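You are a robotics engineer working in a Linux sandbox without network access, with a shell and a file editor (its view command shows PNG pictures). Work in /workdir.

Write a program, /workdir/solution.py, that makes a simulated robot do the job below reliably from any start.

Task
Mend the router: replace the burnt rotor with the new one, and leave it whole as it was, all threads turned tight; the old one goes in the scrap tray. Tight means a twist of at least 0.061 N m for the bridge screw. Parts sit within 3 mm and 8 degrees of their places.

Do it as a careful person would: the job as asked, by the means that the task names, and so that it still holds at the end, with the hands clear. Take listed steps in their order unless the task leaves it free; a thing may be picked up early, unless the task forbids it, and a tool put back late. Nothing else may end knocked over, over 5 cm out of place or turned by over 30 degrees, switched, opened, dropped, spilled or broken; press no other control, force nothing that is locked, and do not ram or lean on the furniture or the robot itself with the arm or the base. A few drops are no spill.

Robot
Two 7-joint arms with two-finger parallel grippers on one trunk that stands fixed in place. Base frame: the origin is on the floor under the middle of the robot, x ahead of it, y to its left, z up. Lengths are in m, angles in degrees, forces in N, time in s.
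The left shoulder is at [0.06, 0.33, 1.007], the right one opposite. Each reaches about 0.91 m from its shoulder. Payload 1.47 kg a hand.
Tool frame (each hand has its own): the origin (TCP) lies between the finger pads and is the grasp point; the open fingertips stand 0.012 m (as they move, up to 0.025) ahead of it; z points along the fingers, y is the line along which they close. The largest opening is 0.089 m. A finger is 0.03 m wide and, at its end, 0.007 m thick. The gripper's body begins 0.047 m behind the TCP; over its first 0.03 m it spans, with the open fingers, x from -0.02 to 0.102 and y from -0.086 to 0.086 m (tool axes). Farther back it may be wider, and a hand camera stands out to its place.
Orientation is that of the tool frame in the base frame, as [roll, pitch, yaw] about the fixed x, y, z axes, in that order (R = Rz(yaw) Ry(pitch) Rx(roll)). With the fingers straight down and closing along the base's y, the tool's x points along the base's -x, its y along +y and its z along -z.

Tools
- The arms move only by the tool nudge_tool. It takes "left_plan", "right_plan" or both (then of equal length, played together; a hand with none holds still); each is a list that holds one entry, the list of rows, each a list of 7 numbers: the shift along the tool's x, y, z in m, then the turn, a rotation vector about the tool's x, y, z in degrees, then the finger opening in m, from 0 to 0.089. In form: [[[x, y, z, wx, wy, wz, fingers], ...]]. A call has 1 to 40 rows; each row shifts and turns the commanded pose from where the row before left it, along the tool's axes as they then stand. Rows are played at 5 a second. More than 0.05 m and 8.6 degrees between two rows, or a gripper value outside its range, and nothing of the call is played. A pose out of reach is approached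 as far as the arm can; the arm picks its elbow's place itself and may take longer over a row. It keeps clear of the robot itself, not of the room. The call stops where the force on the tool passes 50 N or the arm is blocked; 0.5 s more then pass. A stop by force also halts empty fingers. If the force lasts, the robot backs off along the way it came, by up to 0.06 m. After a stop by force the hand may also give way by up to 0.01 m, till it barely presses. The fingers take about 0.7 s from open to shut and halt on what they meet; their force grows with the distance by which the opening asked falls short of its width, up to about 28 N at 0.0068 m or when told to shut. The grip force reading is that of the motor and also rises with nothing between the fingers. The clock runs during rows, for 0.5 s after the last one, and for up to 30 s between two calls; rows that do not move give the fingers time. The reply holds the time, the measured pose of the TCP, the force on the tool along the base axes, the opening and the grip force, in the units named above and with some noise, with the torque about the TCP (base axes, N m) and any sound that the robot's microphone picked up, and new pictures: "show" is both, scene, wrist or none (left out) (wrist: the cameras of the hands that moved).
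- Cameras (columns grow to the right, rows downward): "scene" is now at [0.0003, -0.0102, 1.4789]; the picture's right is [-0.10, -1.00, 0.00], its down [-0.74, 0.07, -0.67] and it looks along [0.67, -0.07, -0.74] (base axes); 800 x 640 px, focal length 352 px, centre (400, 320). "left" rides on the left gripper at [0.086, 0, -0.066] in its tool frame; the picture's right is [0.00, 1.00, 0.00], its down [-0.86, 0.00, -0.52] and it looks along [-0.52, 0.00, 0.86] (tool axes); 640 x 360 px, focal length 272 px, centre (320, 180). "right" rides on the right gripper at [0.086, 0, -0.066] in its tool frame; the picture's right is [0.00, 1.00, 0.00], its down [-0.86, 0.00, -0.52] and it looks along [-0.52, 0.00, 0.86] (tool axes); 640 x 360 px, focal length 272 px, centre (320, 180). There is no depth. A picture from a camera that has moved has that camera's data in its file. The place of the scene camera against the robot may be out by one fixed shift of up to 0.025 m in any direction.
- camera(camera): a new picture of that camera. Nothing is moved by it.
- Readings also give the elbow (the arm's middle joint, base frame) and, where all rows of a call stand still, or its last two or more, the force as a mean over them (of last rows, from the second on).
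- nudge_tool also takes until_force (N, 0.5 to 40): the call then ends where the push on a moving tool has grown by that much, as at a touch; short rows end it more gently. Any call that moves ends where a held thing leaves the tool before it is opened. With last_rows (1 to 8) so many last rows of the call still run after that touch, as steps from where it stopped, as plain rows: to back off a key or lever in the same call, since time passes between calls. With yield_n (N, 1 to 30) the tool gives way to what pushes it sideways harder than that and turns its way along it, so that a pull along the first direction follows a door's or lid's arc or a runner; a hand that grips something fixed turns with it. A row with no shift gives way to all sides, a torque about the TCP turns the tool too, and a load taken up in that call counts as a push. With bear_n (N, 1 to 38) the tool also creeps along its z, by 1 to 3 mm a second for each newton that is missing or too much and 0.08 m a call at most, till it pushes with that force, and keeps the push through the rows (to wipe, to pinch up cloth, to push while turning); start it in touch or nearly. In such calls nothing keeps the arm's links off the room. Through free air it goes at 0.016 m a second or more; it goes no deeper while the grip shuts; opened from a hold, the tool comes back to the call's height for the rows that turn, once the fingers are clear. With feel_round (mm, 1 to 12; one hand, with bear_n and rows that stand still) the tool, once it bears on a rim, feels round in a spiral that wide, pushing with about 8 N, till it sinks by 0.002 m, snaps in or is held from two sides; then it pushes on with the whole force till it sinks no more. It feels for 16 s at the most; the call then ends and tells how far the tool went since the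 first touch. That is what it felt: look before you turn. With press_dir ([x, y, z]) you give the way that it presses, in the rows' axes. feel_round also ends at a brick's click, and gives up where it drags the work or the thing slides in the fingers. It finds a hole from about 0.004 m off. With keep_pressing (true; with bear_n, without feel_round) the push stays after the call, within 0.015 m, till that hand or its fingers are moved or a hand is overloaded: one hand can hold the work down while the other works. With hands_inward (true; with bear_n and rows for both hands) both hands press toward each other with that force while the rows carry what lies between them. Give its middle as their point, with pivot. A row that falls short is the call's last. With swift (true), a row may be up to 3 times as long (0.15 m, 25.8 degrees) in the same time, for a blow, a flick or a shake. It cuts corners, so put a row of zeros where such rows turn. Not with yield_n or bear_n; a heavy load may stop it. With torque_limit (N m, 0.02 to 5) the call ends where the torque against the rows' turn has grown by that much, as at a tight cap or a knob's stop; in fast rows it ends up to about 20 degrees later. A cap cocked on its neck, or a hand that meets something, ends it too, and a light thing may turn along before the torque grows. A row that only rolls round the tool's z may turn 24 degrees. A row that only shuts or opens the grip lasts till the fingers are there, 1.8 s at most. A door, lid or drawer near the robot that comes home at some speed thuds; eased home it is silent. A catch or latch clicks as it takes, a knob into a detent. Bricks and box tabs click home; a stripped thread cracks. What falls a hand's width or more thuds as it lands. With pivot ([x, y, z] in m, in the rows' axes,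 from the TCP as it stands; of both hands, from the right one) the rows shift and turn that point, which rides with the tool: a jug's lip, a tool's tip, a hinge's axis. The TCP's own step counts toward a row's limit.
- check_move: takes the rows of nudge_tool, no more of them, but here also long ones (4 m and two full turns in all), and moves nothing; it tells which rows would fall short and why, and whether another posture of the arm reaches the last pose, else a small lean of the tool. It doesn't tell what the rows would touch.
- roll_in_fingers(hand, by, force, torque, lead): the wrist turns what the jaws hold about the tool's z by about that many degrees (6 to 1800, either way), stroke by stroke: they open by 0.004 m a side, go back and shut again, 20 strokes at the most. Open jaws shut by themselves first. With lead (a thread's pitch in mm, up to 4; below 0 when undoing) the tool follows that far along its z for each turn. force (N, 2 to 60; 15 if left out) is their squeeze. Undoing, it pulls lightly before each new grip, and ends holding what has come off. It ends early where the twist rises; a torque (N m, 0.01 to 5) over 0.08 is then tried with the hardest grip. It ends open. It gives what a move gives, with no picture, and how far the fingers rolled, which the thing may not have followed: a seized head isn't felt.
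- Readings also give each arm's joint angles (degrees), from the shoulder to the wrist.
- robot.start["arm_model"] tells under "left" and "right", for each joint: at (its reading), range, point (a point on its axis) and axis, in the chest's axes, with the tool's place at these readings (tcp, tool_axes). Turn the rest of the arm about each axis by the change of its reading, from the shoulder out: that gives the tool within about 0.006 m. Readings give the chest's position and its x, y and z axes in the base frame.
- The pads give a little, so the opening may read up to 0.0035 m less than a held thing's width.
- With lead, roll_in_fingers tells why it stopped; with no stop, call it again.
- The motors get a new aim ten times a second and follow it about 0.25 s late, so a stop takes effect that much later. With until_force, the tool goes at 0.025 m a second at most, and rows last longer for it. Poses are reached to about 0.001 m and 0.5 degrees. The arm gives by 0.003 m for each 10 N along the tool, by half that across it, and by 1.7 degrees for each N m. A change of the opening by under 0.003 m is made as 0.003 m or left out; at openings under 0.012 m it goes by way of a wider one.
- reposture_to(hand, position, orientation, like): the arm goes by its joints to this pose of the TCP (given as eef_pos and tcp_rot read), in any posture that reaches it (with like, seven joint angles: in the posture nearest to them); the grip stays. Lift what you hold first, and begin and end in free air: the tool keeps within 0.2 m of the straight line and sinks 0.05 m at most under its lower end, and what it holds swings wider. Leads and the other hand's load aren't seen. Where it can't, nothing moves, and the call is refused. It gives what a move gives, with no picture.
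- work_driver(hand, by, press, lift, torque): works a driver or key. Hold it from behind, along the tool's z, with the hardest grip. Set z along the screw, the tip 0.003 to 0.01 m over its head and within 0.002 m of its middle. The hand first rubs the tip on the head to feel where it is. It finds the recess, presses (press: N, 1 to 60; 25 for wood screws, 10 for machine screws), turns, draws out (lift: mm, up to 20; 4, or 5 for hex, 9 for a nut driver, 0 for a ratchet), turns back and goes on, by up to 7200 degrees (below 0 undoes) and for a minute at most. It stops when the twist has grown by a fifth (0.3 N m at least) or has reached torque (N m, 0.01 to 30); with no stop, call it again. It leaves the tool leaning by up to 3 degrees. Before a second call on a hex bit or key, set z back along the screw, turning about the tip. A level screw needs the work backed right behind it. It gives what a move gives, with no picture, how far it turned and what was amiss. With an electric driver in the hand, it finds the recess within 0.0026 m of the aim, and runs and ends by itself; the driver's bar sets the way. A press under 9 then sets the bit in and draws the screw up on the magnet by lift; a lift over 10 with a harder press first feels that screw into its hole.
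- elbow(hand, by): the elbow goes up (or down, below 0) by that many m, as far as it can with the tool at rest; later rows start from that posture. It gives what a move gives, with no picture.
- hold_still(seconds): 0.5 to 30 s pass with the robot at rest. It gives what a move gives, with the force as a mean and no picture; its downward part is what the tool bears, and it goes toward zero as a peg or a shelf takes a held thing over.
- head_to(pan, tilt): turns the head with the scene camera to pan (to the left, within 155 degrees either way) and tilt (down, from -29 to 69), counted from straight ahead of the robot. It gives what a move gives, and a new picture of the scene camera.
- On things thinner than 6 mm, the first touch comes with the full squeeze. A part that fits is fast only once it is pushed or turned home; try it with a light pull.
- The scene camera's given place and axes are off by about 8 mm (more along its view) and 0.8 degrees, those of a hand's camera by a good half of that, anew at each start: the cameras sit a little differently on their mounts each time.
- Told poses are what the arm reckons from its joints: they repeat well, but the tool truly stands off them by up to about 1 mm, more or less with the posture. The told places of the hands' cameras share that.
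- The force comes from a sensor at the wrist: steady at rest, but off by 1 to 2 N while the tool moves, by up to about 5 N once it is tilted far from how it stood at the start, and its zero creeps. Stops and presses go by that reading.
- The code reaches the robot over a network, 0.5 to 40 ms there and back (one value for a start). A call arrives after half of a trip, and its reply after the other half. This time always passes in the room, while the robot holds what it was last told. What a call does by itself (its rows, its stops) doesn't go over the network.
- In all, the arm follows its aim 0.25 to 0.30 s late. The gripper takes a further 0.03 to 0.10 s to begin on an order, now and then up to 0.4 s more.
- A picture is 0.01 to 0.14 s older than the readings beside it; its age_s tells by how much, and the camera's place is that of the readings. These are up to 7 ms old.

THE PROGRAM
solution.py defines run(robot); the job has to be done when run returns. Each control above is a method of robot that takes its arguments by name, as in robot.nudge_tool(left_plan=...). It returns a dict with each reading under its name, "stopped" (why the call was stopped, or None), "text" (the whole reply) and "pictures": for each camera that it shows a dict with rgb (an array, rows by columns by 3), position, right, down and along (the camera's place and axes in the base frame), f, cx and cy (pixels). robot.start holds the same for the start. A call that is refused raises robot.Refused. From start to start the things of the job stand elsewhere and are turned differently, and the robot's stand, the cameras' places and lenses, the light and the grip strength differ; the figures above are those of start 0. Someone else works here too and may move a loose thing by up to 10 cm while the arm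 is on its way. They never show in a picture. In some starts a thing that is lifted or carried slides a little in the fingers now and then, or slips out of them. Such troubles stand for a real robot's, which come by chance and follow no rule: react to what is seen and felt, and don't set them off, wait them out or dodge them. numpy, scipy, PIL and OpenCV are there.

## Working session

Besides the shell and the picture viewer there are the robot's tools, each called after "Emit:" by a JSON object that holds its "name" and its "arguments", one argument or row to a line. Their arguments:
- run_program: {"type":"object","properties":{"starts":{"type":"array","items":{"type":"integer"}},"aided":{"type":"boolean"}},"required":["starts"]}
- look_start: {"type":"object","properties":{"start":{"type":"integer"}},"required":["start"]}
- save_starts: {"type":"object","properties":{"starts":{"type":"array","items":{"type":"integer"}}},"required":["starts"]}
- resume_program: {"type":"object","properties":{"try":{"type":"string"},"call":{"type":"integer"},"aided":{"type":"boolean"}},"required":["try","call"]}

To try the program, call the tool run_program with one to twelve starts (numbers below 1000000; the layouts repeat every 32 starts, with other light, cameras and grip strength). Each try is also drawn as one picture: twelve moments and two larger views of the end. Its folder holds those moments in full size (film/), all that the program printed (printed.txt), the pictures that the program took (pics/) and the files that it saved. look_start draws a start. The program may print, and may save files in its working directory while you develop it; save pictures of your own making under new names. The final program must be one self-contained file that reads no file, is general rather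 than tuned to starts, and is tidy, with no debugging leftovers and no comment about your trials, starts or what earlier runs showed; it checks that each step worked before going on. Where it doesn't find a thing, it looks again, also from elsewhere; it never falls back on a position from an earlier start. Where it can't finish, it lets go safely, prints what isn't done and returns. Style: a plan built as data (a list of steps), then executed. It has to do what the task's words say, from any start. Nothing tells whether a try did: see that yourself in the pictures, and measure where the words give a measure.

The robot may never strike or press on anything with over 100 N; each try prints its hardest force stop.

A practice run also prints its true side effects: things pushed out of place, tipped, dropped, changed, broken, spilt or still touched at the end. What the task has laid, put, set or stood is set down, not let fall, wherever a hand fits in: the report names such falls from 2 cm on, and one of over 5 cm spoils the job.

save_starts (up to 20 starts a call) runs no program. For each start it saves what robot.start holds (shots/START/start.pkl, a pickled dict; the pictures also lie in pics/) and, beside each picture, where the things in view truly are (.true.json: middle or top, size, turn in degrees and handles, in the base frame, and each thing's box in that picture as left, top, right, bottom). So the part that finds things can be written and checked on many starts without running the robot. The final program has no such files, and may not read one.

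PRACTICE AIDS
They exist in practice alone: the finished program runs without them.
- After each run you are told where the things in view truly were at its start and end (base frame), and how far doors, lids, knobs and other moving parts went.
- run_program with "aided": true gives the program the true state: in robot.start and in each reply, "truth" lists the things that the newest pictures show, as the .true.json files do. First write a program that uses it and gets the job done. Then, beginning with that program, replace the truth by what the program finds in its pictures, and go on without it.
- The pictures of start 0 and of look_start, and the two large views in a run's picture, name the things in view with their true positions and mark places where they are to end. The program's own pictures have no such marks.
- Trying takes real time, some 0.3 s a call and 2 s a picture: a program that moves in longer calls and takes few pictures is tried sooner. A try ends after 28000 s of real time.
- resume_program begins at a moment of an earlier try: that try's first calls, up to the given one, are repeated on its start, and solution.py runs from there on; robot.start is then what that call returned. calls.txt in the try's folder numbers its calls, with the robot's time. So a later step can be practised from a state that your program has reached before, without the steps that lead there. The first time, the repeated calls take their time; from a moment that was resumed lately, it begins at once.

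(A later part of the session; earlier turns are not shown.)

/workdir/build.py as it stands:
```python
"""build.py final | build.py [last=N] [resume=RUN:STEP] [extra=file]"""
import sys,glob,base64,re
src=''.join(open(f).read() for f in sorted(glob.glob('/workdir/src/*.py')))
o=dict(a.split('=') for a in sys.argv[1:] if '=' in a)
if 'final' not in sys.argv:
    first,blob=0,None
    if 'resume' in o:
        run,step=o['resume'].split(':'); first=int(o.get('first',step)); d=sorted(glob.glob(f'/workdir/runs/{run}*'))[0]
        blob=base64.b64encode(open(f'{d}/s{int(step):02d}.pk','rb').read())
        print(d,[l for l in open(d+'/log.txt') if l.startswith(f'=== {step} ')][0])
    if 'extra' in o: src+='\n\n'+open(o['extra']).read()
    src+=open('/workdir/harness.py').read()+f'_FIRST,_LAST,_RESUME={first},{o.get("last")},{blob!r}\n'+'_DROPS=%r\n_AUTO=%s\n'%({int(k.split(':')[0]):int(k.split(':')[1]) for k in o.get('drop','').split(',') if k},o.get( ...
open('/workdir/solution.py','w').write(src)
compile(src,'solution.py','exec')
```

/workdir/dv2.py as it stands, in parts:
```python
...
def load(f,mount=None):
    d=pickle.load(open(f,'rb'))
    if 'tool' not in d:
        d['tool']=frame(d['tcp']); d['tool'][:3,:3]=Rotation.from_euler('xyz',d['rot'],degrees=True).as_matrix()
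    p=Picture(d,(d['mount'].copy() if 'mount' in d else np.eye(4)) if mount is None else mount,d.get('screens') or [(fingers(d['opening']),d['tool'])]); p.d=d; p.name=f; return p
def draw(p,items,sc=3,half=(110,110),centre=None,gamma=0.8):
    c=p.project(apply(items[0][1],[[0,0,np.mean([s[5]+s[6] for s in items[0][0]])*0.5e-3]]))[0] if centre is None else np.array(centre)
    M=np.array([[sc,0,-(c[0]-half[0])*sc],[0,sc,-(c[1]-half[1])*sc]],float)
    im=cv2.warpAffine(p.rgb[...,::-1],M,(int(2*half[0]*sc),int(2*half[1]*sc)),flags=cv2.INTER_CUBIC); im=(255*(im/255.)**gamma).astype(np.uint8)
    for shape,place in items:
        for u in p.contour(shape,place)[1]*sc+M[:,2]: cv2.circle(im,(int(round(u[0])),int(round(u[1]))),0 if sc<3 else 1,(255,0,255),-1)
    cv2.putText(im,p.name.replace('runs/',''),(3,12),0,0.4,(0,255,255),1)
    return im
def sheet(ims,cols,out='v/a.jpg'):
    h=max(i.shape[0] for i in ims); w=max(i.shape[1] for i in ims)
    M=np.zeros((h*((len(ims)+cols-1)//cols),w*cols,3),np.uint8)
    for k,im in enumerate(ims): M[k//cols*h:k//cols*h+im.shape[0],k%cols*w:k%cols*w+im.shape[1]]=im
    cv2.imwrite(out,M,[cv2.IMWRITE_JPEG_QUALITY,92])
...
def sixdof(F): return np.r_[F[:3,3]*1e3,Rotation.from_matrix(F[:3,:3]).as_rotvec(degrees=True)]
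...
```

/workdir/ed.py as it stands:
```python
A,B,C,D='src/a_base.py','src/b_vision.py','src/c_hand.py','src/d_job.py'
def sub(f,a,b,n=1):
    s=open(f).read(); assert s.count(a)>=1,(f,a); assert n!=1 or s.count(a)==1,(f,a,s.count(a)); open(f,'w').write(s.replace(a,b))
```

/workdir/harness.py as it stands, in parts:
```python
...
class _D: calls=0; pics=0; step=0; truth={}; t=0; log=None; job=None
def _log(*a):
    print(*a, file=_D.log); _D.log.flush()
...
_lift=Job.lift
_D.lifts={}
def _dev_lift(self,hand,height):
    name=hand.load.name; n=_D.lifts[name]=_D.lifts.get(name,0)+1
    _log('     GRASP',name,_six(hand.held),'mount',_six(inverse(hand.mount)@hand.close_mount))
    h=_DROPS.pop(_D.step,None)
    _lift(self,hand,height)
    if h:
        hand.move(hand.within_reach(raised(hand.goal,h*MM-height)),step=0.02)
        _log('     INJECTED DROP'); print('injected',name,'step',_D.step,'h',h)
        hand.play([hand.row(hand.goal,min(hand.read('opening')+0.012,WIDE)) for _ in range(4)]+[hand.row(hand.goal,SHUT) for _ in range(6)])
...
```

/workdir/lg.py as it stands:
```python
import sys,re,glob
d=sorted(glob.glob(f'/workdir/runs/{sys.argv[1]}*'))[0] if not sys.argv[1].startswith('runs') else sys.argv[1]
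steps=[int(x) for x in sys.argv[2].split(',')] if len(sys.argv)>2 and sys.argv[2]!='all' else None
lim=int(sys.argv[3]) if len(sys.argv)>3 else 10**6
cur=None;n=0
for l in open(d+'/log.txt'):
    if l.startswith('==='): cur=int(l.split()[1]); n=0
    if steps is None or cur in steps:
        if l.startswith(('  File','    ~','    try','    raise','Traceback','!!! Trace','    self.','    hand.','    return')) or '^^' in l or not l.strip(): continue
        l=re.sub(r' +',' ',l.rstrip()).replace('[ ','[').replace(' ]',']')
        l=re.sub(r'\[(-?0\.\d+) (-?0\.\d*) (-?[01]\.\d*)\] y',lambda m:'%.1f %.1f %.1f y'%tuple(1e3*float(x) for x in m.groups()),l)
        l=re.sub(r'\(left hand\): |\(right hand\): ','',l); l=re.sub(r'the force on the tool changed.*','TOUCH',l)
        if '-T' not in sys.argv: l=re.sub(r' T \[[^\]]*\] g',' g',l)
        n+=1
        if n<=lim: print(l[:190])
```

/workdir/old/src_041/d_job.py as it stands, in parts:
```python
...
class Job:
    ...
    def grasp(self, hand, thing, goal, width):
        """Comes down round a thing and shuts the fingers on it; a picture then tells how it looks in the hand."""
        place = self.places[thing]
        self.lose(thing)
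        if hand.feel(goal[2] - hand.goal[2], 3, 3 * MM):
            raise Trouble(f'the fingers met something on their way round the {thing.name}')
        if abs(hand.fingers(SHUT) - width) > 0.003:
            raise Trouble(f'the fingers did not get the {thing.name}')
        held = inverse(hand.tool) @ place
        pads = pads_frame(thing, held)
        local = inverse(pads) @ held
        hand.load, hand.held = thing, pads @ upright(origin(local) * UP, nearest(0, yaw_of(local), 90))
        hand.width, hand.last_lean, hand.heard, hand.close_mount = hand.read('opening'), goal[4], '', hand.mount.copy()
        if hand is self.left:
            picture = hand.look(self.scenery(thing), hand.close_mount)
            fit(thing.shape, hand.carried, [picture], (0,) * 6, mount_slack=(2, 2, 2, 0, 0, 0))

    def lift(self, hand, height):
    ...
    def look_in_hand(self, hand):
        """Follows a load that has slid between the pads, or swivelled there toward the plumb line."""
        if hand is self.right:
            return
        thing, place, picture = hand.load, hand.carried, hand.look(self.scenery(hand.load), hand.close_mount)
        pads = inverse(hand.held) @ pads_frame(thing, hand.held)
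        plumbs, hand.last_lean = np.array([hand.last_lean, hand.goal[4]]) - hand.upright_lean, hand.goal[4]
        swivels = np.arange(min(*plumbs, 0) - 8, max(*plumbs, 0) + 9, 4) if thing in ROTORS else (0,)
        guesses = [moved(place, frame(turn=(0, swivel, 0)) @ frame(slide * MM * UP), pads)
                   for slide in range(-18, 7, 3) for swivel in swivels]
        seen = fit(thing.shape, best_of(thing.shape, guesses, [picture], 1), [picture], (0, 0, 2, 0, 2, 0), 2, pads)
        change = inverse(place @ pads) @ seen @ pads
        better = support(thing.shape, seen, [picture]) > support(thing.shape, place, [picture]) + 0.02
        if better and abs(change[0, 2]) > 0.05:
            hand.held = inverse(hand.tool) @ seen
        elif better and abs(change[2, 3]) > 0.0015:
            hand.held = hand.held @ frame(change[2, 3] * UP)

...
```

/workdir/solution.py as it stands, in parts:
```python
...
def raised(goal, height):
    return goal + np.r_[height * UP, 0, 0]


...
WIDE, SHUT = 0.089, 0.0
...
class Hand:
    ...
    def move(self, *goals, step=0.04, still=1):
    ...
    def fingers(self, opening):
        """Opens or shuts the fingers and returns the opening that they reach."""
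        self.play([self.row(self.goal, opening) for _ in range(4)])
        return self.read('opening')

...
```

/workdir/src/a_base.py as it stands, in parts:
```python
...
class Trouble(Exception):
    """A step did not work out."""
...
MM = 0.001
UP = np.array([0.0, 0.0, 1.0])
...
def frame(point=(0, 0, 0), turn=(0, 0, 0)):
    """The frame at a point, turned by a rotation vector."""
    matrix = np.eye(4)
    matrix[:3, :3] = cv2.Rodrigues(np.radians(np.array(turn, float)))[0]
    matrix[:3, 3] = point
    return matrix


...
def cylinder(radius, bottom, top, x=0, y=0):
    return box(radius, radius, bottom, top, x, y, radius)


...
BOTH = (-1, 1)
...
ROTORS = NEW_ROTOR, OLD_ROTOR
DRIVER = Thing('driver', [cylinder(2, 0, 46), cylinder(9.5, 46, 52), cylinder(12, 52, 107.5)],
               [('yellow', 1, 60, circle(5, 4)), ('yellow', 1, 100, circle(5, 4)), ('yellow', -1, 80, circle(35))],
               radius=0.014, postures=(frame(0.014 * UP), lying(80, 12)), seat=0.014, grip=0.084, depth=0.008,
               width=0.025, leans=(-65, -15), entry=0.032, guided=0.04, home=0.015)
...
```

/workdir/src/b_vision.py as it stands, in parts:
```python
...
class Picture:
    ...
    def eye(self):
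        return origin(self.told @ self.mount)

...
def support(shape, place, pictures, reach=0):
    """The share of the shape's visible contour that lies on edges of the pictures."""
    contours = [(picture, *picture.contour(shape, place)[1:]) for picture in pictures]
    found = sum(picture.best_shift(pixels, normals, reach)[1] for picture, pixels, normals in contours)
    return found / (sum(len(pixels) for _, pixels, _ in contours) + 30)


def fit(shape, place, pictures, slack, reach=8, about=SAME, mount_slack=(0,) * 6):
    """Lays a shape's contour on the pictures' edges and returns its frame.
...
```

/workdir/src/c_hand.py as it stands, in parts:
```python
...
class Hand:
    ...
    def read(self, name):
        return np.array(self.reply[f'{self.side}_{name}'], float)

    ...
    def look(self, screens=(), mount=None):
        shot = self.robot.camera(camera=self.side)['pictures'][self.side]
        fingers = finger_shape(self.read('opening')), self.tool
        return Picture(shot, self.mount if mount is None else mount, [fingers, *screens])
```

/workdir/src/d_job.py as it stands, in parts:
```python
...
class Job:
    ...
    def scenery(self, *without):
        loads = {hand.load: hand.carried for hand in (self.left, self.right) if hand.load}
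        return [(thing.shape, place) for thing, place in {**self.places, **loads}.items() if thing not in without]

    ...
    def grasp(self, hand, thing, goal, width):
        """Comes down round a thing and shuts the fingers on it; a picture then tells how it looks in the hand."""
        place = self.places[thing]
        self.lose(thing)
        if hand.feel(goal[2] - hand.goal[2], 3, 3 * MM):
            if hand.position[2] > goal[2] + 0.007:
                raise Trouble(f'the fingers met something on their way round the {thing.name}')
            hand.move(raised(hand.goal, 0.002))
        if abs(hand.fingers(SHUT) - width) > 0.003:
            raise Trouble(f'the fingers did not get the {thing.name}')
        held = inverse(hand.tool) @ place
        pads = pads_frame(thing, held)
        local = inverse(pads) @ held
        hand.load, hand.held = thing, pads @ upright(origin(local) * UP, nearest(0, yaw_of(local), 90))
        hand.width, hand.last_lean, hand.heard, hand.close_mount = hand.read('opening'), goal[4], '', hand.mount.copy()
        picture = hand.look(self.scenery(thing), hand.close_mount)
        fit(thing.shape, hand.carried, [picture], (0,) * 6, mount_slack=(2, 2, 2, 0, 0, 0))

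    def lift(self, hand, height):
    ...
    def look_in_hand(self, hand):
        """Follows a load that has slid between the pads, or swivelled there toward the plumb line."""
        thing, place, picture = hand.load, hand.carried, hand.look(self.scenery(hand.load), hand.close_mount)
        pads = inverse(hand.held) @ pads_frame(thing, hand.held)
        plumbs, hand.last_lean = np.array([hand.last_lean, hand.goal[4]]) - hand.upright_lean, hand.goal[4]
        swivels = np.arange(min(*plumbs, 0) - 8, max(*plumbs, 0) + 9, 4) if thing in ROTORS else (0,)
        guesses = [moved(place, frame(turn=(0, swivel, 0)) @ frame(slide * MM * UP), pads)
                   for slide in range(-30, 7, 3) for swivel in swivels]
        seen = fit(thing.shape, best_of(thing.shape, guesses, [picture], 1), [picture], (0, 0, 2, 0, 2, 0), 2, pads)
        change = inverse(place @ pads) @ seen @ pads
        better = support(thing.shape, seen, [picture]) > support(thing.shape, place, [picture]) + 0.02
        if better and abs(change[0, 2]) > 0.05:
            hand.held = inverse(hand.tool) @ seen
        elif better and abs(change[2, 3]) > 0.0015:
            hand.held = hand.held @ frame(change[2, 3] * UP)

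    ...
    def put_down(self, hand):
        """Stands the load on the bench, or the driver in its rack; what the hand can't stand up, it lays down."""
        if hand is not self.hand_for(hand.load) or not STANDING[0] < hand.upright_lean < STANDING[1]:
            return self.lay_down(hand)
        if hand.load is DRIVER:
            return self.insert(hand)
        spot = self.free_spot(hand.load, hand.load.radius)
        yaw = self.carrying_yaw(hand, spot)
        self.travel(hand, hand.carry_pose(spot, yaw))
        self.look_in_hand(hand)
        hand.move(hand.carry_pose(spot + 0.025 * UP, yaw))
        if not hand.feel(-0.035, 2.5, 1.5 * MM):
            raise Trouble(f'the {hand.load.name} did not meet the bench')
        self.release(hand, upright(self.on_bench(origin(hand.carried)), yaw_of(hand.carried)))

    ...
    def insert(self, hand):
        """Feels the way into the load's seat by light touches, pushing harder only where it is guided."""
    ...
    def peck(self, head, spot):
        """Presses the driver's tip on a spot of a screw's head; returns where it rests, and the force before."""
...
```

View /workdir/v/a.jpg

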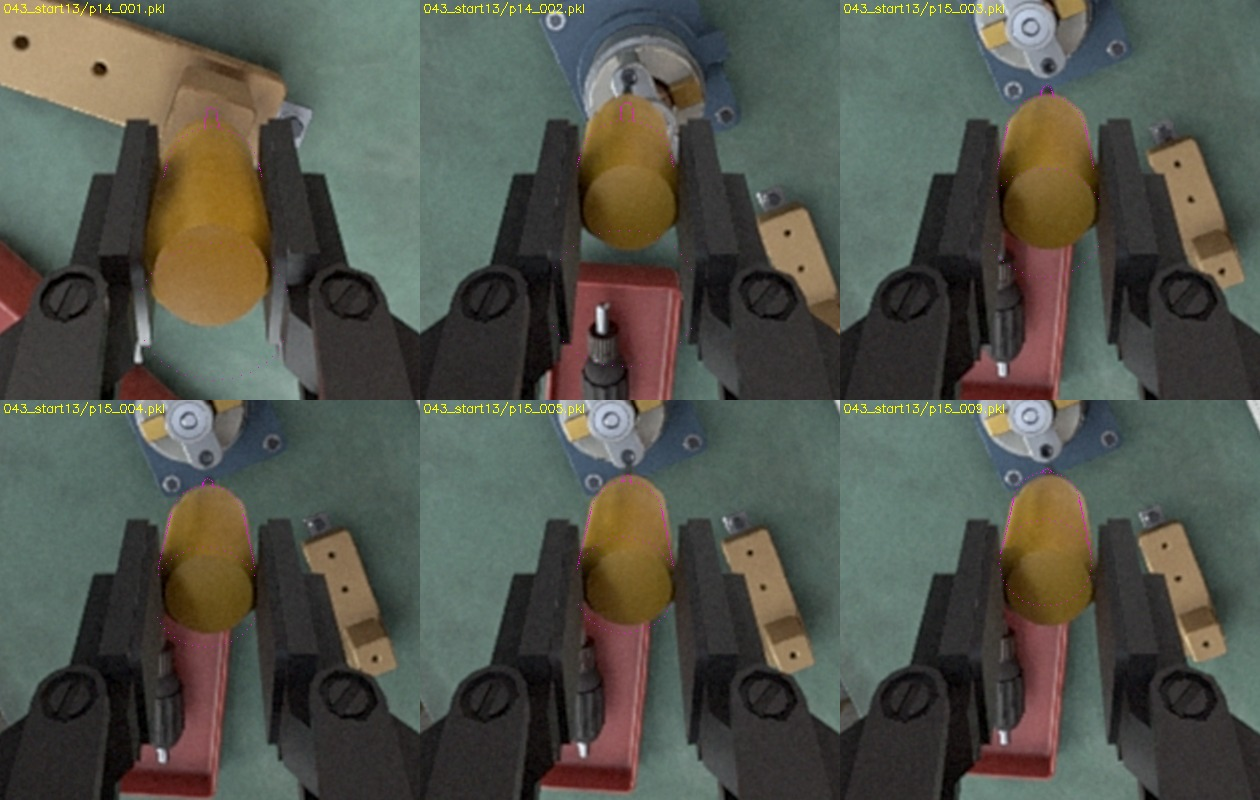

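```bash
cd /workdir; cat > t.py <<'E'
from dv2 import *
exec(open('src/c_hand.py').read())
p=load('runs/043_start13/p14_001.pkl'); held=p.d['held']; pl=p.d['tool']@held
ims=[]
for reach,sl in ((8,2),(24,4),(40,4)):
    p.mount=np.eye(4)
    fit(DRIVER.shape,pl,[p],(0,)*6,reach,mount_slack=(sl,sl,sl,0,0,0))
    print(reach,sixdof(p.mount),support(DRIVER.shape,pl,[p]))
    ims.append(draw(p,[(DRIVER.shape,pl)],3,(70,75),centre=(320,265)))
mount=p.mount
for n in ('p14_002','p15_003','p15_005'):
    q=load(f'runs/043_start13/{n}.pkl',mount); pl=q.d['tool']@held
    sc=[(round(support(DRIVER.shape,pl@frame(s*MM*UP),[q],1),2)) for s in range(-45,7,3)]
    print(n,sc); s=range(-45,7,3)[np.argmax(sc)]
    ims.append(draw(q,[(DRIVER.shape,pl@frame(s*MM*UP))],3,(70,75),centre=(320,245)))
sheet(ims,3)
E
python t.py
```

```text
8 [ 1.862  2.207 -0.473  0.     0.     0.   ] 0.18832400857594997
24 [ 1.89   2.309 -0.373  0.     0.     0.   ] 0.1829426192864711
40 [ 1.89   2.309 -0.373  0.     0.     0.   ] 0.1829426102491146
p14_002 [np.float64(0.33), np.float64(0.31), np.float64(0.3), np.float64(0.34), np.float64(0.29), np.float64(0.35), np.float64(0.4), np.float64(0.41), np.float64(0.41), np.float64(0.31), np.float64(0.24), np.float64(0.14), np.float64(0.1), np.float64(0.11), np.float64(0.06), np.float64(0.05), np.float64(0.07), np.float64(0.14)]
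p15_003 [np.float64(0.24), np.float64(0.27), np.float64(0.32), np.float64(0.35), np.float64(0.3), np.float64(0.31), np.float64(0.33), np.float64(0.35), np.float64(0.26), np.float64(0.17), np.float64(0.11), np.float64(0.09), np.float64(0.11), np.float64(0.1), np.float64(0.07), np.float64(0.06), np.float64(0.08), np.float64(0.02)]
p15_005 [np.float64(0.4), np.float64(0.29), np.float64(0.27), np.float64(0.26), np.float64(0.25), np.float64(0.23), np.float64(0.2), np.float64(0.18), np.float64(0.17), np.float64(0.16), np.float64(0.13), np.float64(0.11), np.float64(0.09), np.float64(0.11), np.float64(0.09), np.float64(0.09), np.float64(0.05), np.float64(0.09)]
```

View /workdir/v/a.jpg

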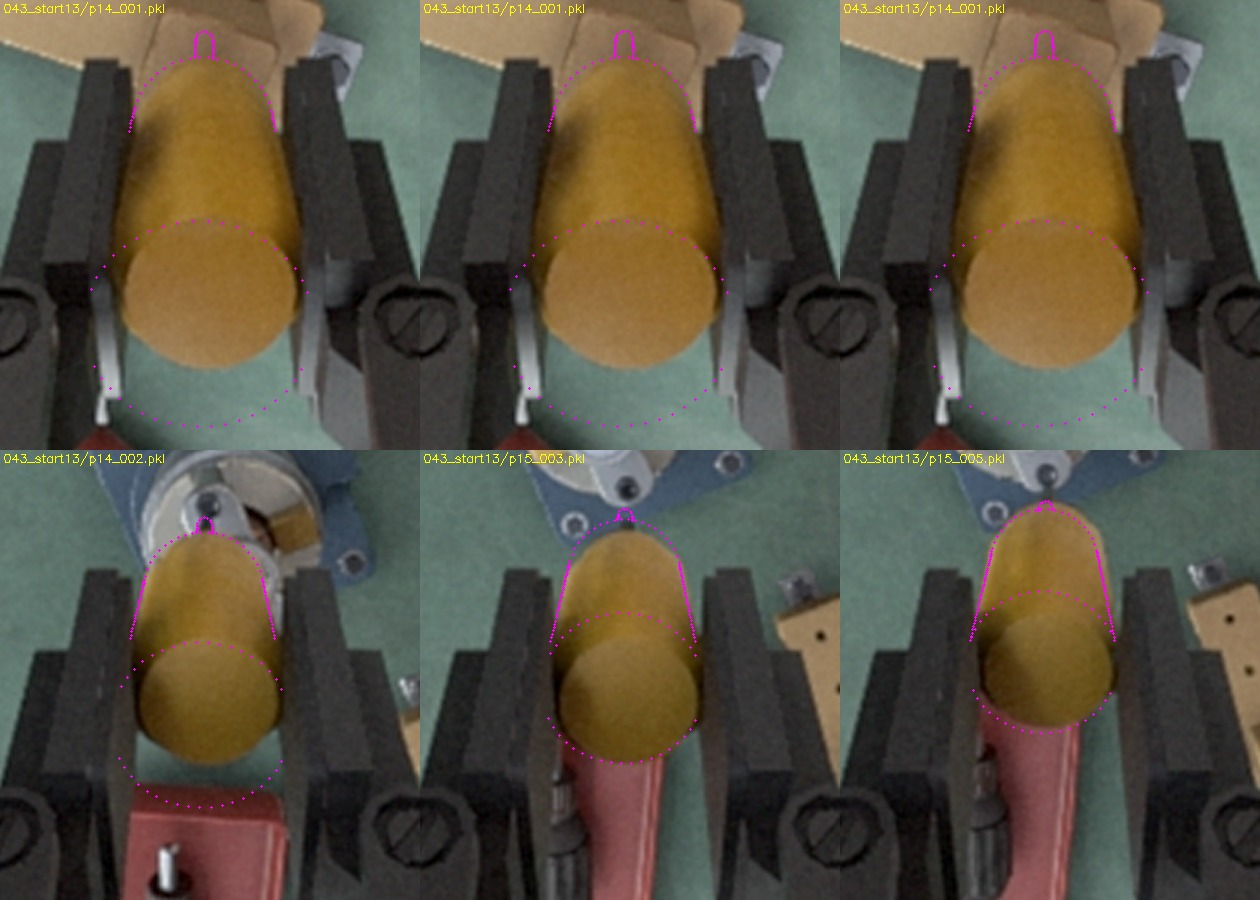

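```bash
cd /workdir; python - <<'E'
from ed import *
sub(A,"cylinder(12, 52, 107.5)],","cylinder(12, 52, 101.5), cylinder(9.5, 101.5, 107.5)],")
E
sed -i 's/sc=\[(round(\(.*\),2)) for/sc=[float(round(\1,2)) for/' t.py; python t.py
```

```text
8 [ 0.096  2.457 -0.973  0.     0.     0.   ] 0.20956825750957683
24 [1.622 6.187 0.002 0.    0.    0.   ] 0.2724493410080957
40 [ 1.695  6.092 -0.222  0.     0.     0.   ] 0.268513860097258
p14_002 [0.32, 0.32, 0.29, 0.26, 0.28, 0.28, 0.29, 0.33, 0.3, 0.28, 0.3, 0.27, 0.25, 0.23, 0.2, 0.13, 0.11, 0.12]
p15_003 [0.22, 0.22, 0.2, 0.21, 0.2, 0.22, 0.3, 0.33, 0.28, 0.33, 0.3, 0.27, 0.23, 0.18, 0.14, 0.14, 0.16, 0.16]
p15_005 [0.32, 0.34, 0.37, 0.45, 0.43, 0.35, 0.32, 0.32, 0.25, 0.24, 0.2, 0.21, 0.18, 0.15, 0.2, 0.18, 0.15, 0.16]
```

View /workdir/v/a.jpg

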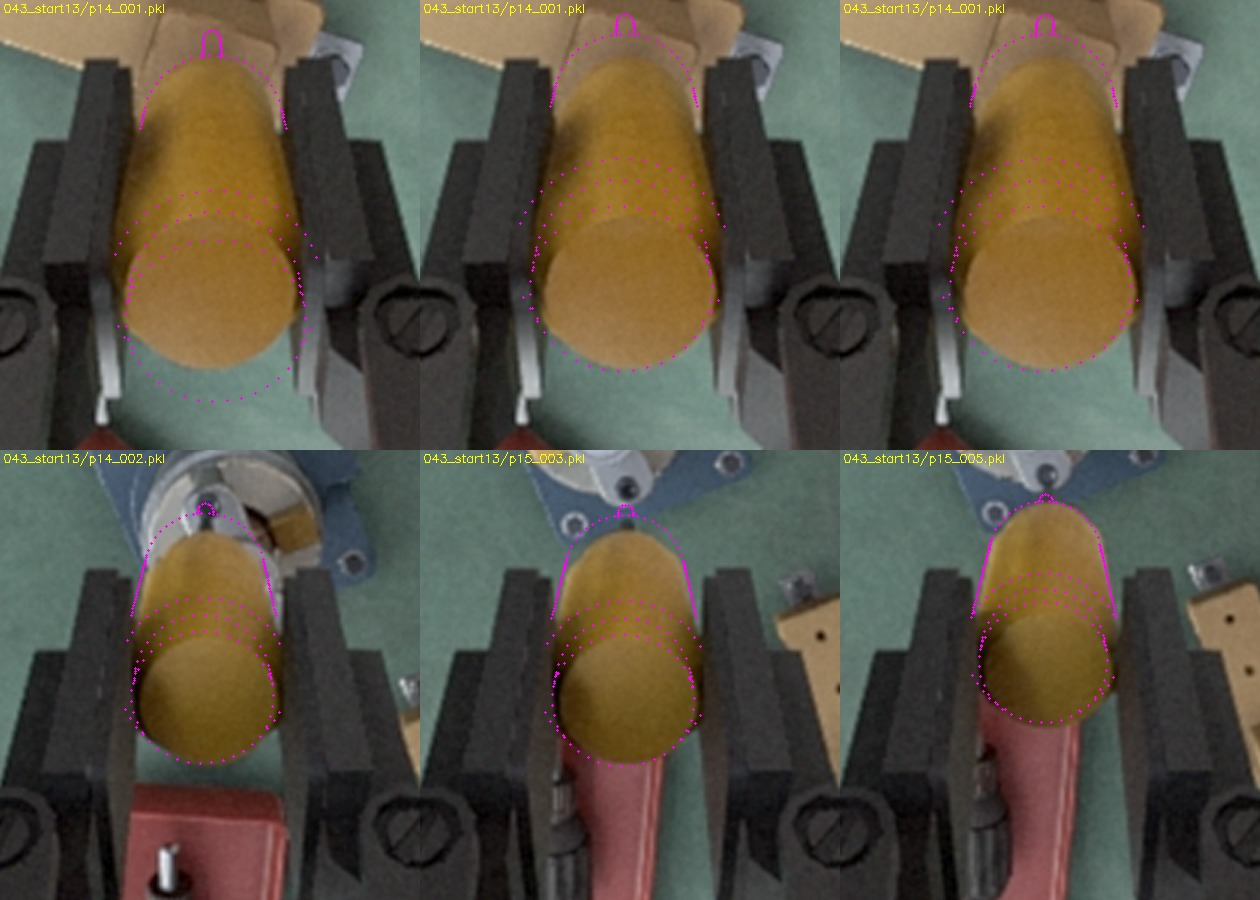

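```bash
cd /workdir; python - <<'E'
from ed import *
sub(D,'''        picture = hand.look(self.scenery(thing), hand.close_mount)
        fit(thing.shape, hand.carried, [picture], (0,) * 6, mount_slack=(2, 2, 2, 0, 0, 0))
''','''        if hand is self.left:
            picture = hand.look(self.scenery(thing), hand.close_mount)
            fit(thing.shape, hand.carried, [picture], (0,) * 6, mount_slack=(2, 2, 2, 0, 0, 0))
''')
sub(D,'''        thing, place, picture = hand.load, hand.carried, hand.look(''','''        if hand is self.right:
            return
        thing, place, picture = hand.load, hand.carried, hand.look(''')
sub(D,"for slide in range(-30, 7, 3)","for slide in range(-21, 7, 3)")
sub(D,'''        self.look_in_hand(hand)
        low, high = sorted((self.peck(head, (0, 0.002 * i, 0.02))[0] for i in BOTH), key=lambda tip: tip[2])
''','''        low, high = sorted((self.peck(head, (0, 0.002 * i, 0.032))[0] for i in BOTH), key=lambda tip: tip[2])
        if high[2] > 0.011:
            hand.held = hand.held @ frame(-high[2] * UP)
            self.insert(hand)
            raise Trouble('the driver has slid in the fingers')
''')
E
python build.py resume=041_start13:14; sed -i 's/if n<=lim: print(l\[:190\])/tot+=1\n        if tot<=lim: print(l[:190])/; s/^cur=None;n=0/cur=None;n=0;tot=0/' lg.py; tail -4 lg.py
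```

```text
/workdir/runs/041_start13 === 14 tighten the first screw (call 283, t 959)

        if '-T' not in sys.argv: l=re.sub(r' T \[[^\]]*\] g',' g',l)
        n+=1
        tot+=1
        if tot<=lim: print(l[:190])
```

Emit:
{"name": "resume_program", "arguments": {
  "try": "041_start13",
  "call": 283,
  "aided": true
}}

```text
start 13: the program ran to its end; ended at 1207 s after 104 calls; force stops 0; side effects: none; picture: runs/044_start13/film.png
truly, at the start (base frame, m): new rotor middle [0.553, 0.067, 0.8], turned -163.0 degrees; router cap middle [0.649, -0.006, 0.856], turned -81.0 degrees; scrap tray inside top [0.571, -0.226, 0.744], turned -108.0 degrees; scrap tray middle [0.571, -0.226, 0.754], turned -108.0 degrees
truly, at the end (base frame, m): router cap middle [0.648, -0.006, 0.857], turned -81.0 degrees; burnt rotor middle [0.569, -0.222, 0.761], turned 168.0 degrees; scrap tray inside top [0.571, -0.226, 0.744], turned -108.0 degrees
The router is mended.
end: t 1207.3 calls 387 pictures 6
```

```bash
cd /workdir; python lg.py 044 14 22 | cut -c1-150; python lg.py 044 16,17,18,19 60 | grep -e gather -e repost -e travel| cut -c1-170
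```

```text
=== 14 tighten the first screw (call 283, t 0)
 284 964.3 gather.move l n25 379.3 149.9 1079.4 y0 l0 e [-0.7 -0.1 -0.6] F [0.1 -0.7 0.5] g 0.0 J[40 -22 -8 120 -3 82 -147]
 285 965.2 reposture l [0.3796 0.1497 1.0803] J [48 -23 -15 120 -6 82 -145] E [0.03 0.39 1.3]
 286 967.3 reposture l [0.2598 0.4402 1.0998] J [-23 -48 -3 134 -2 95 -115] E [-0.11 0.26 1.24]
 287 974.7 travel.move r n34 729.9 -217.2 949.8 y-151 l-20 e [0. 0.9 -0.2] F [-0.7 -0.1 0.4] g 0.0452 J[49 44 -60 84 54 60 -49]
 288 976.0 pick_up.move r n4 730.2 -217.8 900.1 y-151 l-20 e [0.3 0.3 -0.1] F [-0.5 -0.1 0.3] g 0.0452
 289 980.2 grasp.feel r n18 729.9 -218.2 846.5 y-151 l-20 e [0. -0.1 -0.2] F [-0.8 0.2 0.5] g 0.0452
 290 981.9 grasp.fingers r n4 730.0 -218.0 846.7 y-151 l-20 e [0.1 0.1 -0.] F [-1. 0.2 0.8] g 0.0243
 T hex screwdriver [(0.733, -0.216, 0.808, -81.0, 1)]
 GRASP driver [-28.71 0.00 86.89 | 0.00 160.10 0.00] mount [0.00 0.00 0.00 | 0.00 0.00 0.00]
 291 985.9 lift.feel r n17 729.9 -217.8 896.3 y-151 l-20 e [0. 0.3 -0.4] F [-0.7 0.1 0.] g 0.0243
 T hex screwdriver [(0.732, -0.216, 0.858, -81.0, 0)]
 292 989.8 travel.move r n17 645.2 14.4 1001.4 y-103 l-20 e [0.7 0.5 -0.1] F [-0.8 0.3 -0.2] g 0.0243 J[56 40 -49 70 48 74 -70]
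 T hex screwdriver [(0.645, 0.017, 0.963, -33.0, 1)]
 293 991.6 peck.move r n6 643.5 15.9 988.1 y-103 l-20 e [-0. 0.2 -0.1] F [-0.9 0. -0.1] g 0.0243
 T hex screwdriver [(0.644, 0.019, 0.949, -33.0, 1)]
 294 1000.1 peck.feel r n40 643.6 16.0 960.9 y-103 l-20 e [0.1 0.3 12.7] F [-0.6 0. -0.1] g 0.0243
 T hex screwdriver [(0.644, 0.019, 0.922, -33.0, 0)]
 295 1002.2 peck.feel r n18 643.7 16.2 957.6 y-103 l-20 e [0.2 0.5 9.4] F [-0.7 0.2 0.9] g 0.0243 8 TOUCH
 T hex screwdriver [(0.644, 0.019, 0.919, -33.0, 0)]
 296 1003.2 peck.move r n2 643.7 16.2 957.6 y-103 l-20 e [0.2 0.5 1.5] F [-0.7 0.3 3.1] g 0.0243
 297 1005.3 peck.move r n8 645.2 13.0 988.6 y-103 l-20 e [-0.3 0.8 0.4] F [-0.7 0.1 -0.3] g 0.0243
 349 1109.2 travel.move r n4 649.9 -31.3 1001.8 y-139 l-20 e [-0.1 0.4 0.3] F [-0.5 0. -0.2] g 0.0239
 350 1111.7 travel.move r n10 730.2 -218.1 1001.3 y-151 l-20 e [0.2 -0.1 -0.2] F [-0.6 0. 0.] g 0.0239
 357 1134.8 gather.move r n33 380.2 -149.5 1079.8 y0 l0 e [0.2 0.5 -0.2] F [-0.3 -0.3 0.3] g 0.0422 J[71 -27 -33 119 -14 84 -137]
 358 1136.0 reposture r [0.3799 -0.1498 1.0801] J [49 -23 -16 120 -6 82 -144] E [0.03 -0.39 1.3]
 359 1138.2 reposture r [0.2594 -0.44 1.0999] J [-23 -48 -3 134 -2 95 -116] E [-0.11 -0.26 1.24]
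 360 1140.5 reposture l [0.3799 0.1497 1.0799] J [49 -23 -16 120 -6 82 -144] E [0.03 0.39 1.3]
 361 1144.7 travel.move l n18 473.1 120.1 949.6 y99 l0 e [-0.2 -0.3 -0.4] F [0.4 -0.7 0.2] g 0.0863 J[38 0 -11 120 0 60 -54]
 370 1161.2 travel.move l n6 472.7 121.2 949.8 y99 l0 e [-0.6 0.8 -0.5] F [0.3 -0.7 -0.2] g 0.0661
 371 1163.6 travel.move l n9 648.2 -6.0 950.1 y99 l0 e [-0.4 -0.1 -0.2] F [0.1 -1. -0.1] g 0.0661
 380 1186.1 travel.move l n5 648.5 -6.7 971.6 y99 l0 e [-0.2 -0.3 0.2] F [0.4 -0.8 0.2] g 0.0836
```

```bash
cd /workdir; tail -2 runs/041_start10/solution.py; python - <<'E'
h=open('harness.py').read()
h=h.replace("""    _lift(self,hand,height)
    if h:""","""    if h and h<0:
        _log('     INJECTED SLIDE'); print('injected slide',name,'step',_D.step,'h',h); load,hand.load=hand.load,None
        hand.fingers(hand.width+0.008); hand.move(raised(hand.goal,-h*MM),step=0.005); hand.fingers(SHUT); hand.load=load; h=None
    _lift(self,hand,height)
    if h:""")
open('harness.py','w').write(h)
E
python build.py resume=041_start13:14 drop=14:-22
```

```text
_DROPS={}
_AUTO=(1,2,[1,6,7,8,9,10,11,14,17])
/workdir/runs/041_start13 === 14 tighten the first screw (call 283, t 959)
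```

Emit:
{"name": "resume_program", "arguments": {
  "try": "041_start13",
  "call": 283,
  "aided": true
}}

```text
start 13: the program ran to its end; ended at 1261 s after 120 calls; force stops 0; side effects: none; picture: runs/045_start13/film.png
truly, at the start (base frame, m): new rotor middle [0.553, 0.067, 0.8], turned -163.0 degrees; router cap middle [0.649, -0.006, 0.856], turned -81.0 degrees; scrap tray inside top [0.571, -0.226, 0.744], turned -108.0 degrees; scrap tray middle [0.571, -0.226, 0.754], turned -108.0 degrees
truly, at the end (base frame, m): router cap middle [0.649, -0.006, 0.856], turned -82.0 degrees; burnt rotor middle [0.569, -0.222, 0.761], turned 168.0 degrees; scrap tray inside top [0.571, -0.226, 0.744], turned -108.0 degrees
injected slide driver step 14 h -22
! 14 t1029 the driver has slid in the fingers
The router is mended.
end: t 1261.2 calls 403 pictures 7
```

```bash
cd /workdir; python build.py 'auto=(1,2,[1,6,7,8,9,10,11,14,17])'
```

```text
(no output)
```

Emit:
{"name": "run_program", "arguments": {
  "starts": [17,10,16,18,21,20,22,23],
  "aided": true
}}

```text
start 17: the program ran to its end; ended at 1184 s after 364 calls; force stops 0; side effects: none; picture: runs/046_start17/film.png
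truly, at the start (base frame, m): new rotor middle [0.679, -0.031, 0.8], turned 107.0 degrees; router cap middle [0.649, 0.044, 0.856], turned -81.0 degrees; scrap tray inside top [0.586, -0.282, 0.744], turned -101.0 degrees; scrap tray middle [0.586, -0.282, 0.754], turned -101.0 degrees; hex screwdriver middle [0.732, -0.166, 0.808], turned -81.0 degrees
truly, at the end (base frame, m): router cap middle [0.649, 0.044, 0.857], turned -81.0 degrees; burnt rotor middle [0.584, -0.274, 0.761], turned 174.0 degrees; scrap tray inside top [0.586, -0.282, 0.744], turned -101.0 degrees
injected cap step 1 h 58
! 1 t62 the cap has slipped from the fingers
injected brush ring step 7 h 36
! 7 t462 the brush ring has slipped from the fingers
The router is mended.
end: t 1184.3 calls 364 pictures 51

start 10: the program ran to its end; ended at 881 s after 280 calls; force stops 0; side effects: none; picture: runs/046_start10/film.png
truly, at the start (base frame, m): new rotor middle [0.453, 0.293, 0.8], turned -13.0 degrees; router cap middle [0.549, 0.044, 0.856], turned -81.0 degrees; scrap tray inside top [0.467, -0.169, 0.744], turned -70.0 degrees; scrap tray middle [0.467, -0.169, 0.754], turned -70.0 degrees; hex screwdriver middle [0.632, -0.166, 0.808], turned -81.0 degrees
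truly, at the end (base frame, m): new rotor middle [0.486, -0.158, 0.761], turned 20.0 degrees; brush ring middle [0.362, 0.0, 0.751], turned -81.0 degrees; bearing bridge middle [0.465, 0.192, 0.751], turned -81.0 degrees; router cap middle [0.404, 0.1, 0.778], turned -81.0 degrees; burnt rotor middle [0.523, 0.046, 0.854], turned -80.0 degrees; scrap tray inside top [0.481, -0.164, 0.744], turned -70.0 degrees; leaflet middle [0.806, 0.186, 0.873], turned -96.0 degrees; hex screwdriver middle [0.632, -0.166, 0.808], turned -81.0 degrees; scrap tray middle [0.481, -0.164, 0.754], turned -70.0 degrees
injected burnt rotor step 8 h 93
! 8 t420 the burnt rotor has slipped from the fingers
! 8 t480 stopped in row 5 (left hand): the held thing left the tool; the comman
! 8 t583 the burnt rotor does not lie in the tray
! 8 t615 the fingers met something on their way round the burnt rotor
! 8 t688 the fingers did not get the burnt rotor
! 8 t804 the fingers did not get the burnt rotor
! 8 t856 the fingers did not get the burnt rotor
CRASH  line 1472, in wrapped
    if not hasattr(_D,'done%d'%number): _save(job,'s%02d.pk'%number); setattr(_D,'done%d'%number,1)
                                        ~~~~~^^^^^^^^^^^^^^^^^^^^^^^
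  File "solution.py", line 1460, in _save
    _P(open(name,'wb')).dump(st)
    ~~~~~~~~~~~~~~~~~~~~~~~~^^^^
_pickle.PicklingError: Can't pickle <class '<run_path>.Hand'>: import of module '<run_path>' failed

end: t 880.8 calls 280 pictures 63

start 16: the program ran to its end; ended at 1196 s after 352 calls; force stops 0; side effects: none; picture: runs/046_start16/film.png
truly, at the start (base frame, m): new rotor middle [0.775, 0.088, 0.8], turned -48.0 degrees; router cap middle [0.649, 0.044, 0.856], turned -81.0 degrees; scrap tray inside top [0.549, -0.183, 0.744], turned -72.0 degrees; scrap tray middle [0.549, -0.183, 0.754], turned -72.0 degrees
truly, at the end (base frame, m): new rotor middle [0.775, 0.088, 0.8], turned -48.0 degrees; brush ring middle [0.649, 0.044, 0.835], turned -81.0 degrees; bearing bridge middle [0.649, 0.044, 0.858], turned -81.0 degrees; bridge screw middle [0.645, 0.067, 0.854], turned -81.0 degrees; bridge screw middle [0.652, 0.021, 0.854], turned -81.0 degrees; router cap middle [0.679, 0.146, 0.777], turned -55.0 degrees; burnt rotor middle [0.649, 0.044, 0.81], turned -81.0 degrees; scrap tray inside top [0.549, -0.183, 0.744], turned -72.0 degrees
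! 1 t50 stopped in row 8 (left hand): the held thing left the tool; the comman
! 1 t203 the cap is not to be seen
! 1 t367 the cap is not to be seen
! 1 t528 the cap is not to be seen
! 1 t688 the cap is not to be seen
! 1 t846 the cap is not to be seen
! 1 t1008 the cap is not to be seen
! 1 t1169 the cap is not to be seen
Could not set the cap aside: the cap is not to be seen.
Not done: set the cap aside; find the first screw; undo the first screw; find the second screw; undo the second screw; set the bridge aside; set the brush ring aside; lay the burnt rotor in the scrap tray; put the new rotor in; put the brush ring on; put the bridge on; run the first screw in; run the second screw in; tighten the first screw; tighten the second screw; put the driver back; put the cap on; press the cap home; take the hands away
end: t 1196.3 calls 352 pictures 147

start 18: the program ran to its end; ended at 1296 s after 402 calls; force stops 0; side effects: none; picture: runs/046_start18/film.png
truly, at the start (base frame, m): new rotor middle [0.537, 0.064, 0.8], turned 91.0 degrees; router cap middle [0.599, -0.006, 0.856], turned -81.0 degrees; scrap tray inside top [0.486, -0.323, 0.744], turned -75.0 degrees
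truly, at the end (base frame, m): router cap middle [0.599, -0.006, 0.856], turned -67.0 degrees; burnt rotor middle [0.485, -0.32, 0.762], turned -165.0 degrees; scrap tray inside top [0.486, -0.323, 0.744], turned -75.0 degrees; scrap tray middle [0.486, -0.323, 0.754], turned -75.0 degrees
injected new rotor step 9 h 114
! 9 t469 the new rotor has slipped from the fingers
injected brush ring step 10 h 138
! 10 t676 the brush ring has slipped from the fingers
! 17 t1214 the cap has moved
The router is mended.
end: t 1296.0 calls 402 pictures 59

start 21: the program ran to its end; ended at 1260 s after 389 calls; force stops 0; side effects: none; picture: runs/046_start21/film.png
truly, at the start (base frame, m): new rotor middle [0.509, -0.047, 0.8], turned 51.0 degrees; router cap middle [0.549, 0.044, 0.856], turned -81.0 degrees; scrap tray inside top [0.478, -0.267, 0.744], turned -95.0 degrees; scrap tray middle [0.478, -0.267, 0.754], turned -95.0 degrees; hex screwdriver middle [0.632, -0.166, 0.808], turned -81.0 degrees
truly, at the end (base frame, m): router cap middle [0.549, 0.044, 0.857], turned -81.0 degrees; burnt rotor middle [0.477, -0.264, 0.762], turned 175.0 degrees; scrap tray inside top [0.478, -0.267, 0.744], turned -95.0 degrees; scrap tray middle [0.478, -0.267, 0.754], turned -95.0 degrees
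injected burnt rotor step 8 h 126
! 8 t423 the burnt rotor has slipped from the fingers
injected driver step 14 h 155
! 14 t939 the driver has slipped from the fingers
The router is mended.
end: t 1260.4 calls 389 pictures 51

start 20: the program ran to its end; ended at 572 s after 206 calls; force stops 0; side effects: rt burnt is still touched; picture: runs/046_start20/film.png
truly, at the start (base frame, m): new rotor middle [0.503, 0.125, 0.8], turned -173.0 degrees; router cap middle [0.549, -0.006, 0.856], turned -81.0 degrees; scrap tray inside top [0.473, -0.278, 0.744], turned -89.0 degrees; hex screwdriver middle [0.632, -0.215, 0.808], turned -81.0 degrees
truly, at the end (base frame, m): new rotor middle [0.503, 0.125, 0.8], turned -173.0 degrees; brush ring middle [0.361, -0.05, 0.751], turned -81.0 degrees; bearing bridge middle [0.421, 0.194, 0.751], turned -80.0 degrees; router cap middle [0.405, 0.049, 0.778], turned -81.0 degrees; burnt rotor middle [0.347, 0.15, 1.061], turned -86.0 degrees; scrap tray inside top [0.473, -0.278, 0.744], turned -89.0 degrees; scrap tray middle [0.473, -0.278, 0.754], turned -89.0 degrees
injected burnt rotor step 8 h 128
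! 8 t419 the burnt rotor has slipped from the fingers
! 8 t476 there is no free spot for the burnt rotor
! 8 t484 there is no free spot for the burnt rotor
! 8 t490 there is no free spot for the burnt rotor
! 8 t497 there is no free spot for the burnt rotor
! 8 t503 there is no free spot for the burnt rotor
! 8 t509 there is no free spot for the burnt rotor
! 8 t516 there is no free spot for the burnt rotor
Could not lay the burnt rotor in the scrap tray: there is no free spot for the burnt rotor.
Not done: lay the burnt rotor in the scrap tray; put the new rotor in; put the brush ring on; put the bridge on; run the first screw in; run the second screw in; tighten the first screw; tighten the second screw; put the driver back; put the cap on; press the cap home; take the hands away
end: t 572.1 calls 206 pictures 21

start 22: the program ran to its end; ended at 1290 s after 437 calls; force stops 0; side effects: none; picture: runs/046_start22/film.png
truly, at the start (base frame, m): new rotor middle [0.64, -0.047, 0.8], turned 1.0 degrees; router cap middle [0.549, -0.056, 0.856], turned -81.0 degrees; scrap tray inside top [0.458, -0.229, 0.744], turned -103.0 degrees; scrap tray middle [0.458, -0.229, 0.754], turned -103.0 degrees; hex screwdriver middle [0.632, -0.265, 0.808], turned -81.0 degrees
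truly, at the end (base frame, m): router cap middle [0.549, -0.056, 0.856], turned -81.0 degrees; burnt rotor middle [0.463, -0.223, 0.762], turned -14.0 degrees; scrap tray inside top [0.458, -0.229, 0.744], turned -103.0 degrees
injected brush ring step 7 h 88
! 7 t390 the brush ring has slipped from the fingers
! 9 t515 stopped in row 5 (left hand): the held thing left the tool; the comman
injected cap step 17 h 124
! 17 t1189 the cap has slipped from the fingers
The router is mended.
end: t 1290.4 calls 437 pictures 67

start 23: the program ran to its end; ended at 1255 s after 386 calls; force stops 0; side effects: none; picture: runs/046_start23/film.png
truly, at the start (base frame, m): new rotor middle [0.49, 0.07, 0.8], turned 67.0 degrees; router cap middle [0.649, 0.044, 0.856], turned -81.0 degrees; scrap tray inside top [0.588, -0.2, 0.744], turned -71.0 degrees; scrap tray middle [0.588, -0.2, 0.754], turned -71.0 degrees
truly, at the end (base frame, m): new rotor middle [0.544, 0.068, 0.758], turned 97.0 degrees; router cap middle [0.649, 0.044, 0.856], turned -80.0 degrees; burnt rotor middle [0.591, -0.195, 0.761], turned 19.0 degrees; scrap tray inside top [0.588, -0.2, 0.744], turned -71.0 degrees
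injected new rotor step 9 h 108
! 9 t468 the new rotor has slipped from the fingers
injected brush ring step 10 h 92
! 10 t597 the brush ring has slipped from the fingers
! 17 t1152 the cap has gone
The router is mended.
end: t 1254.7 calls 386 pictures 63
```

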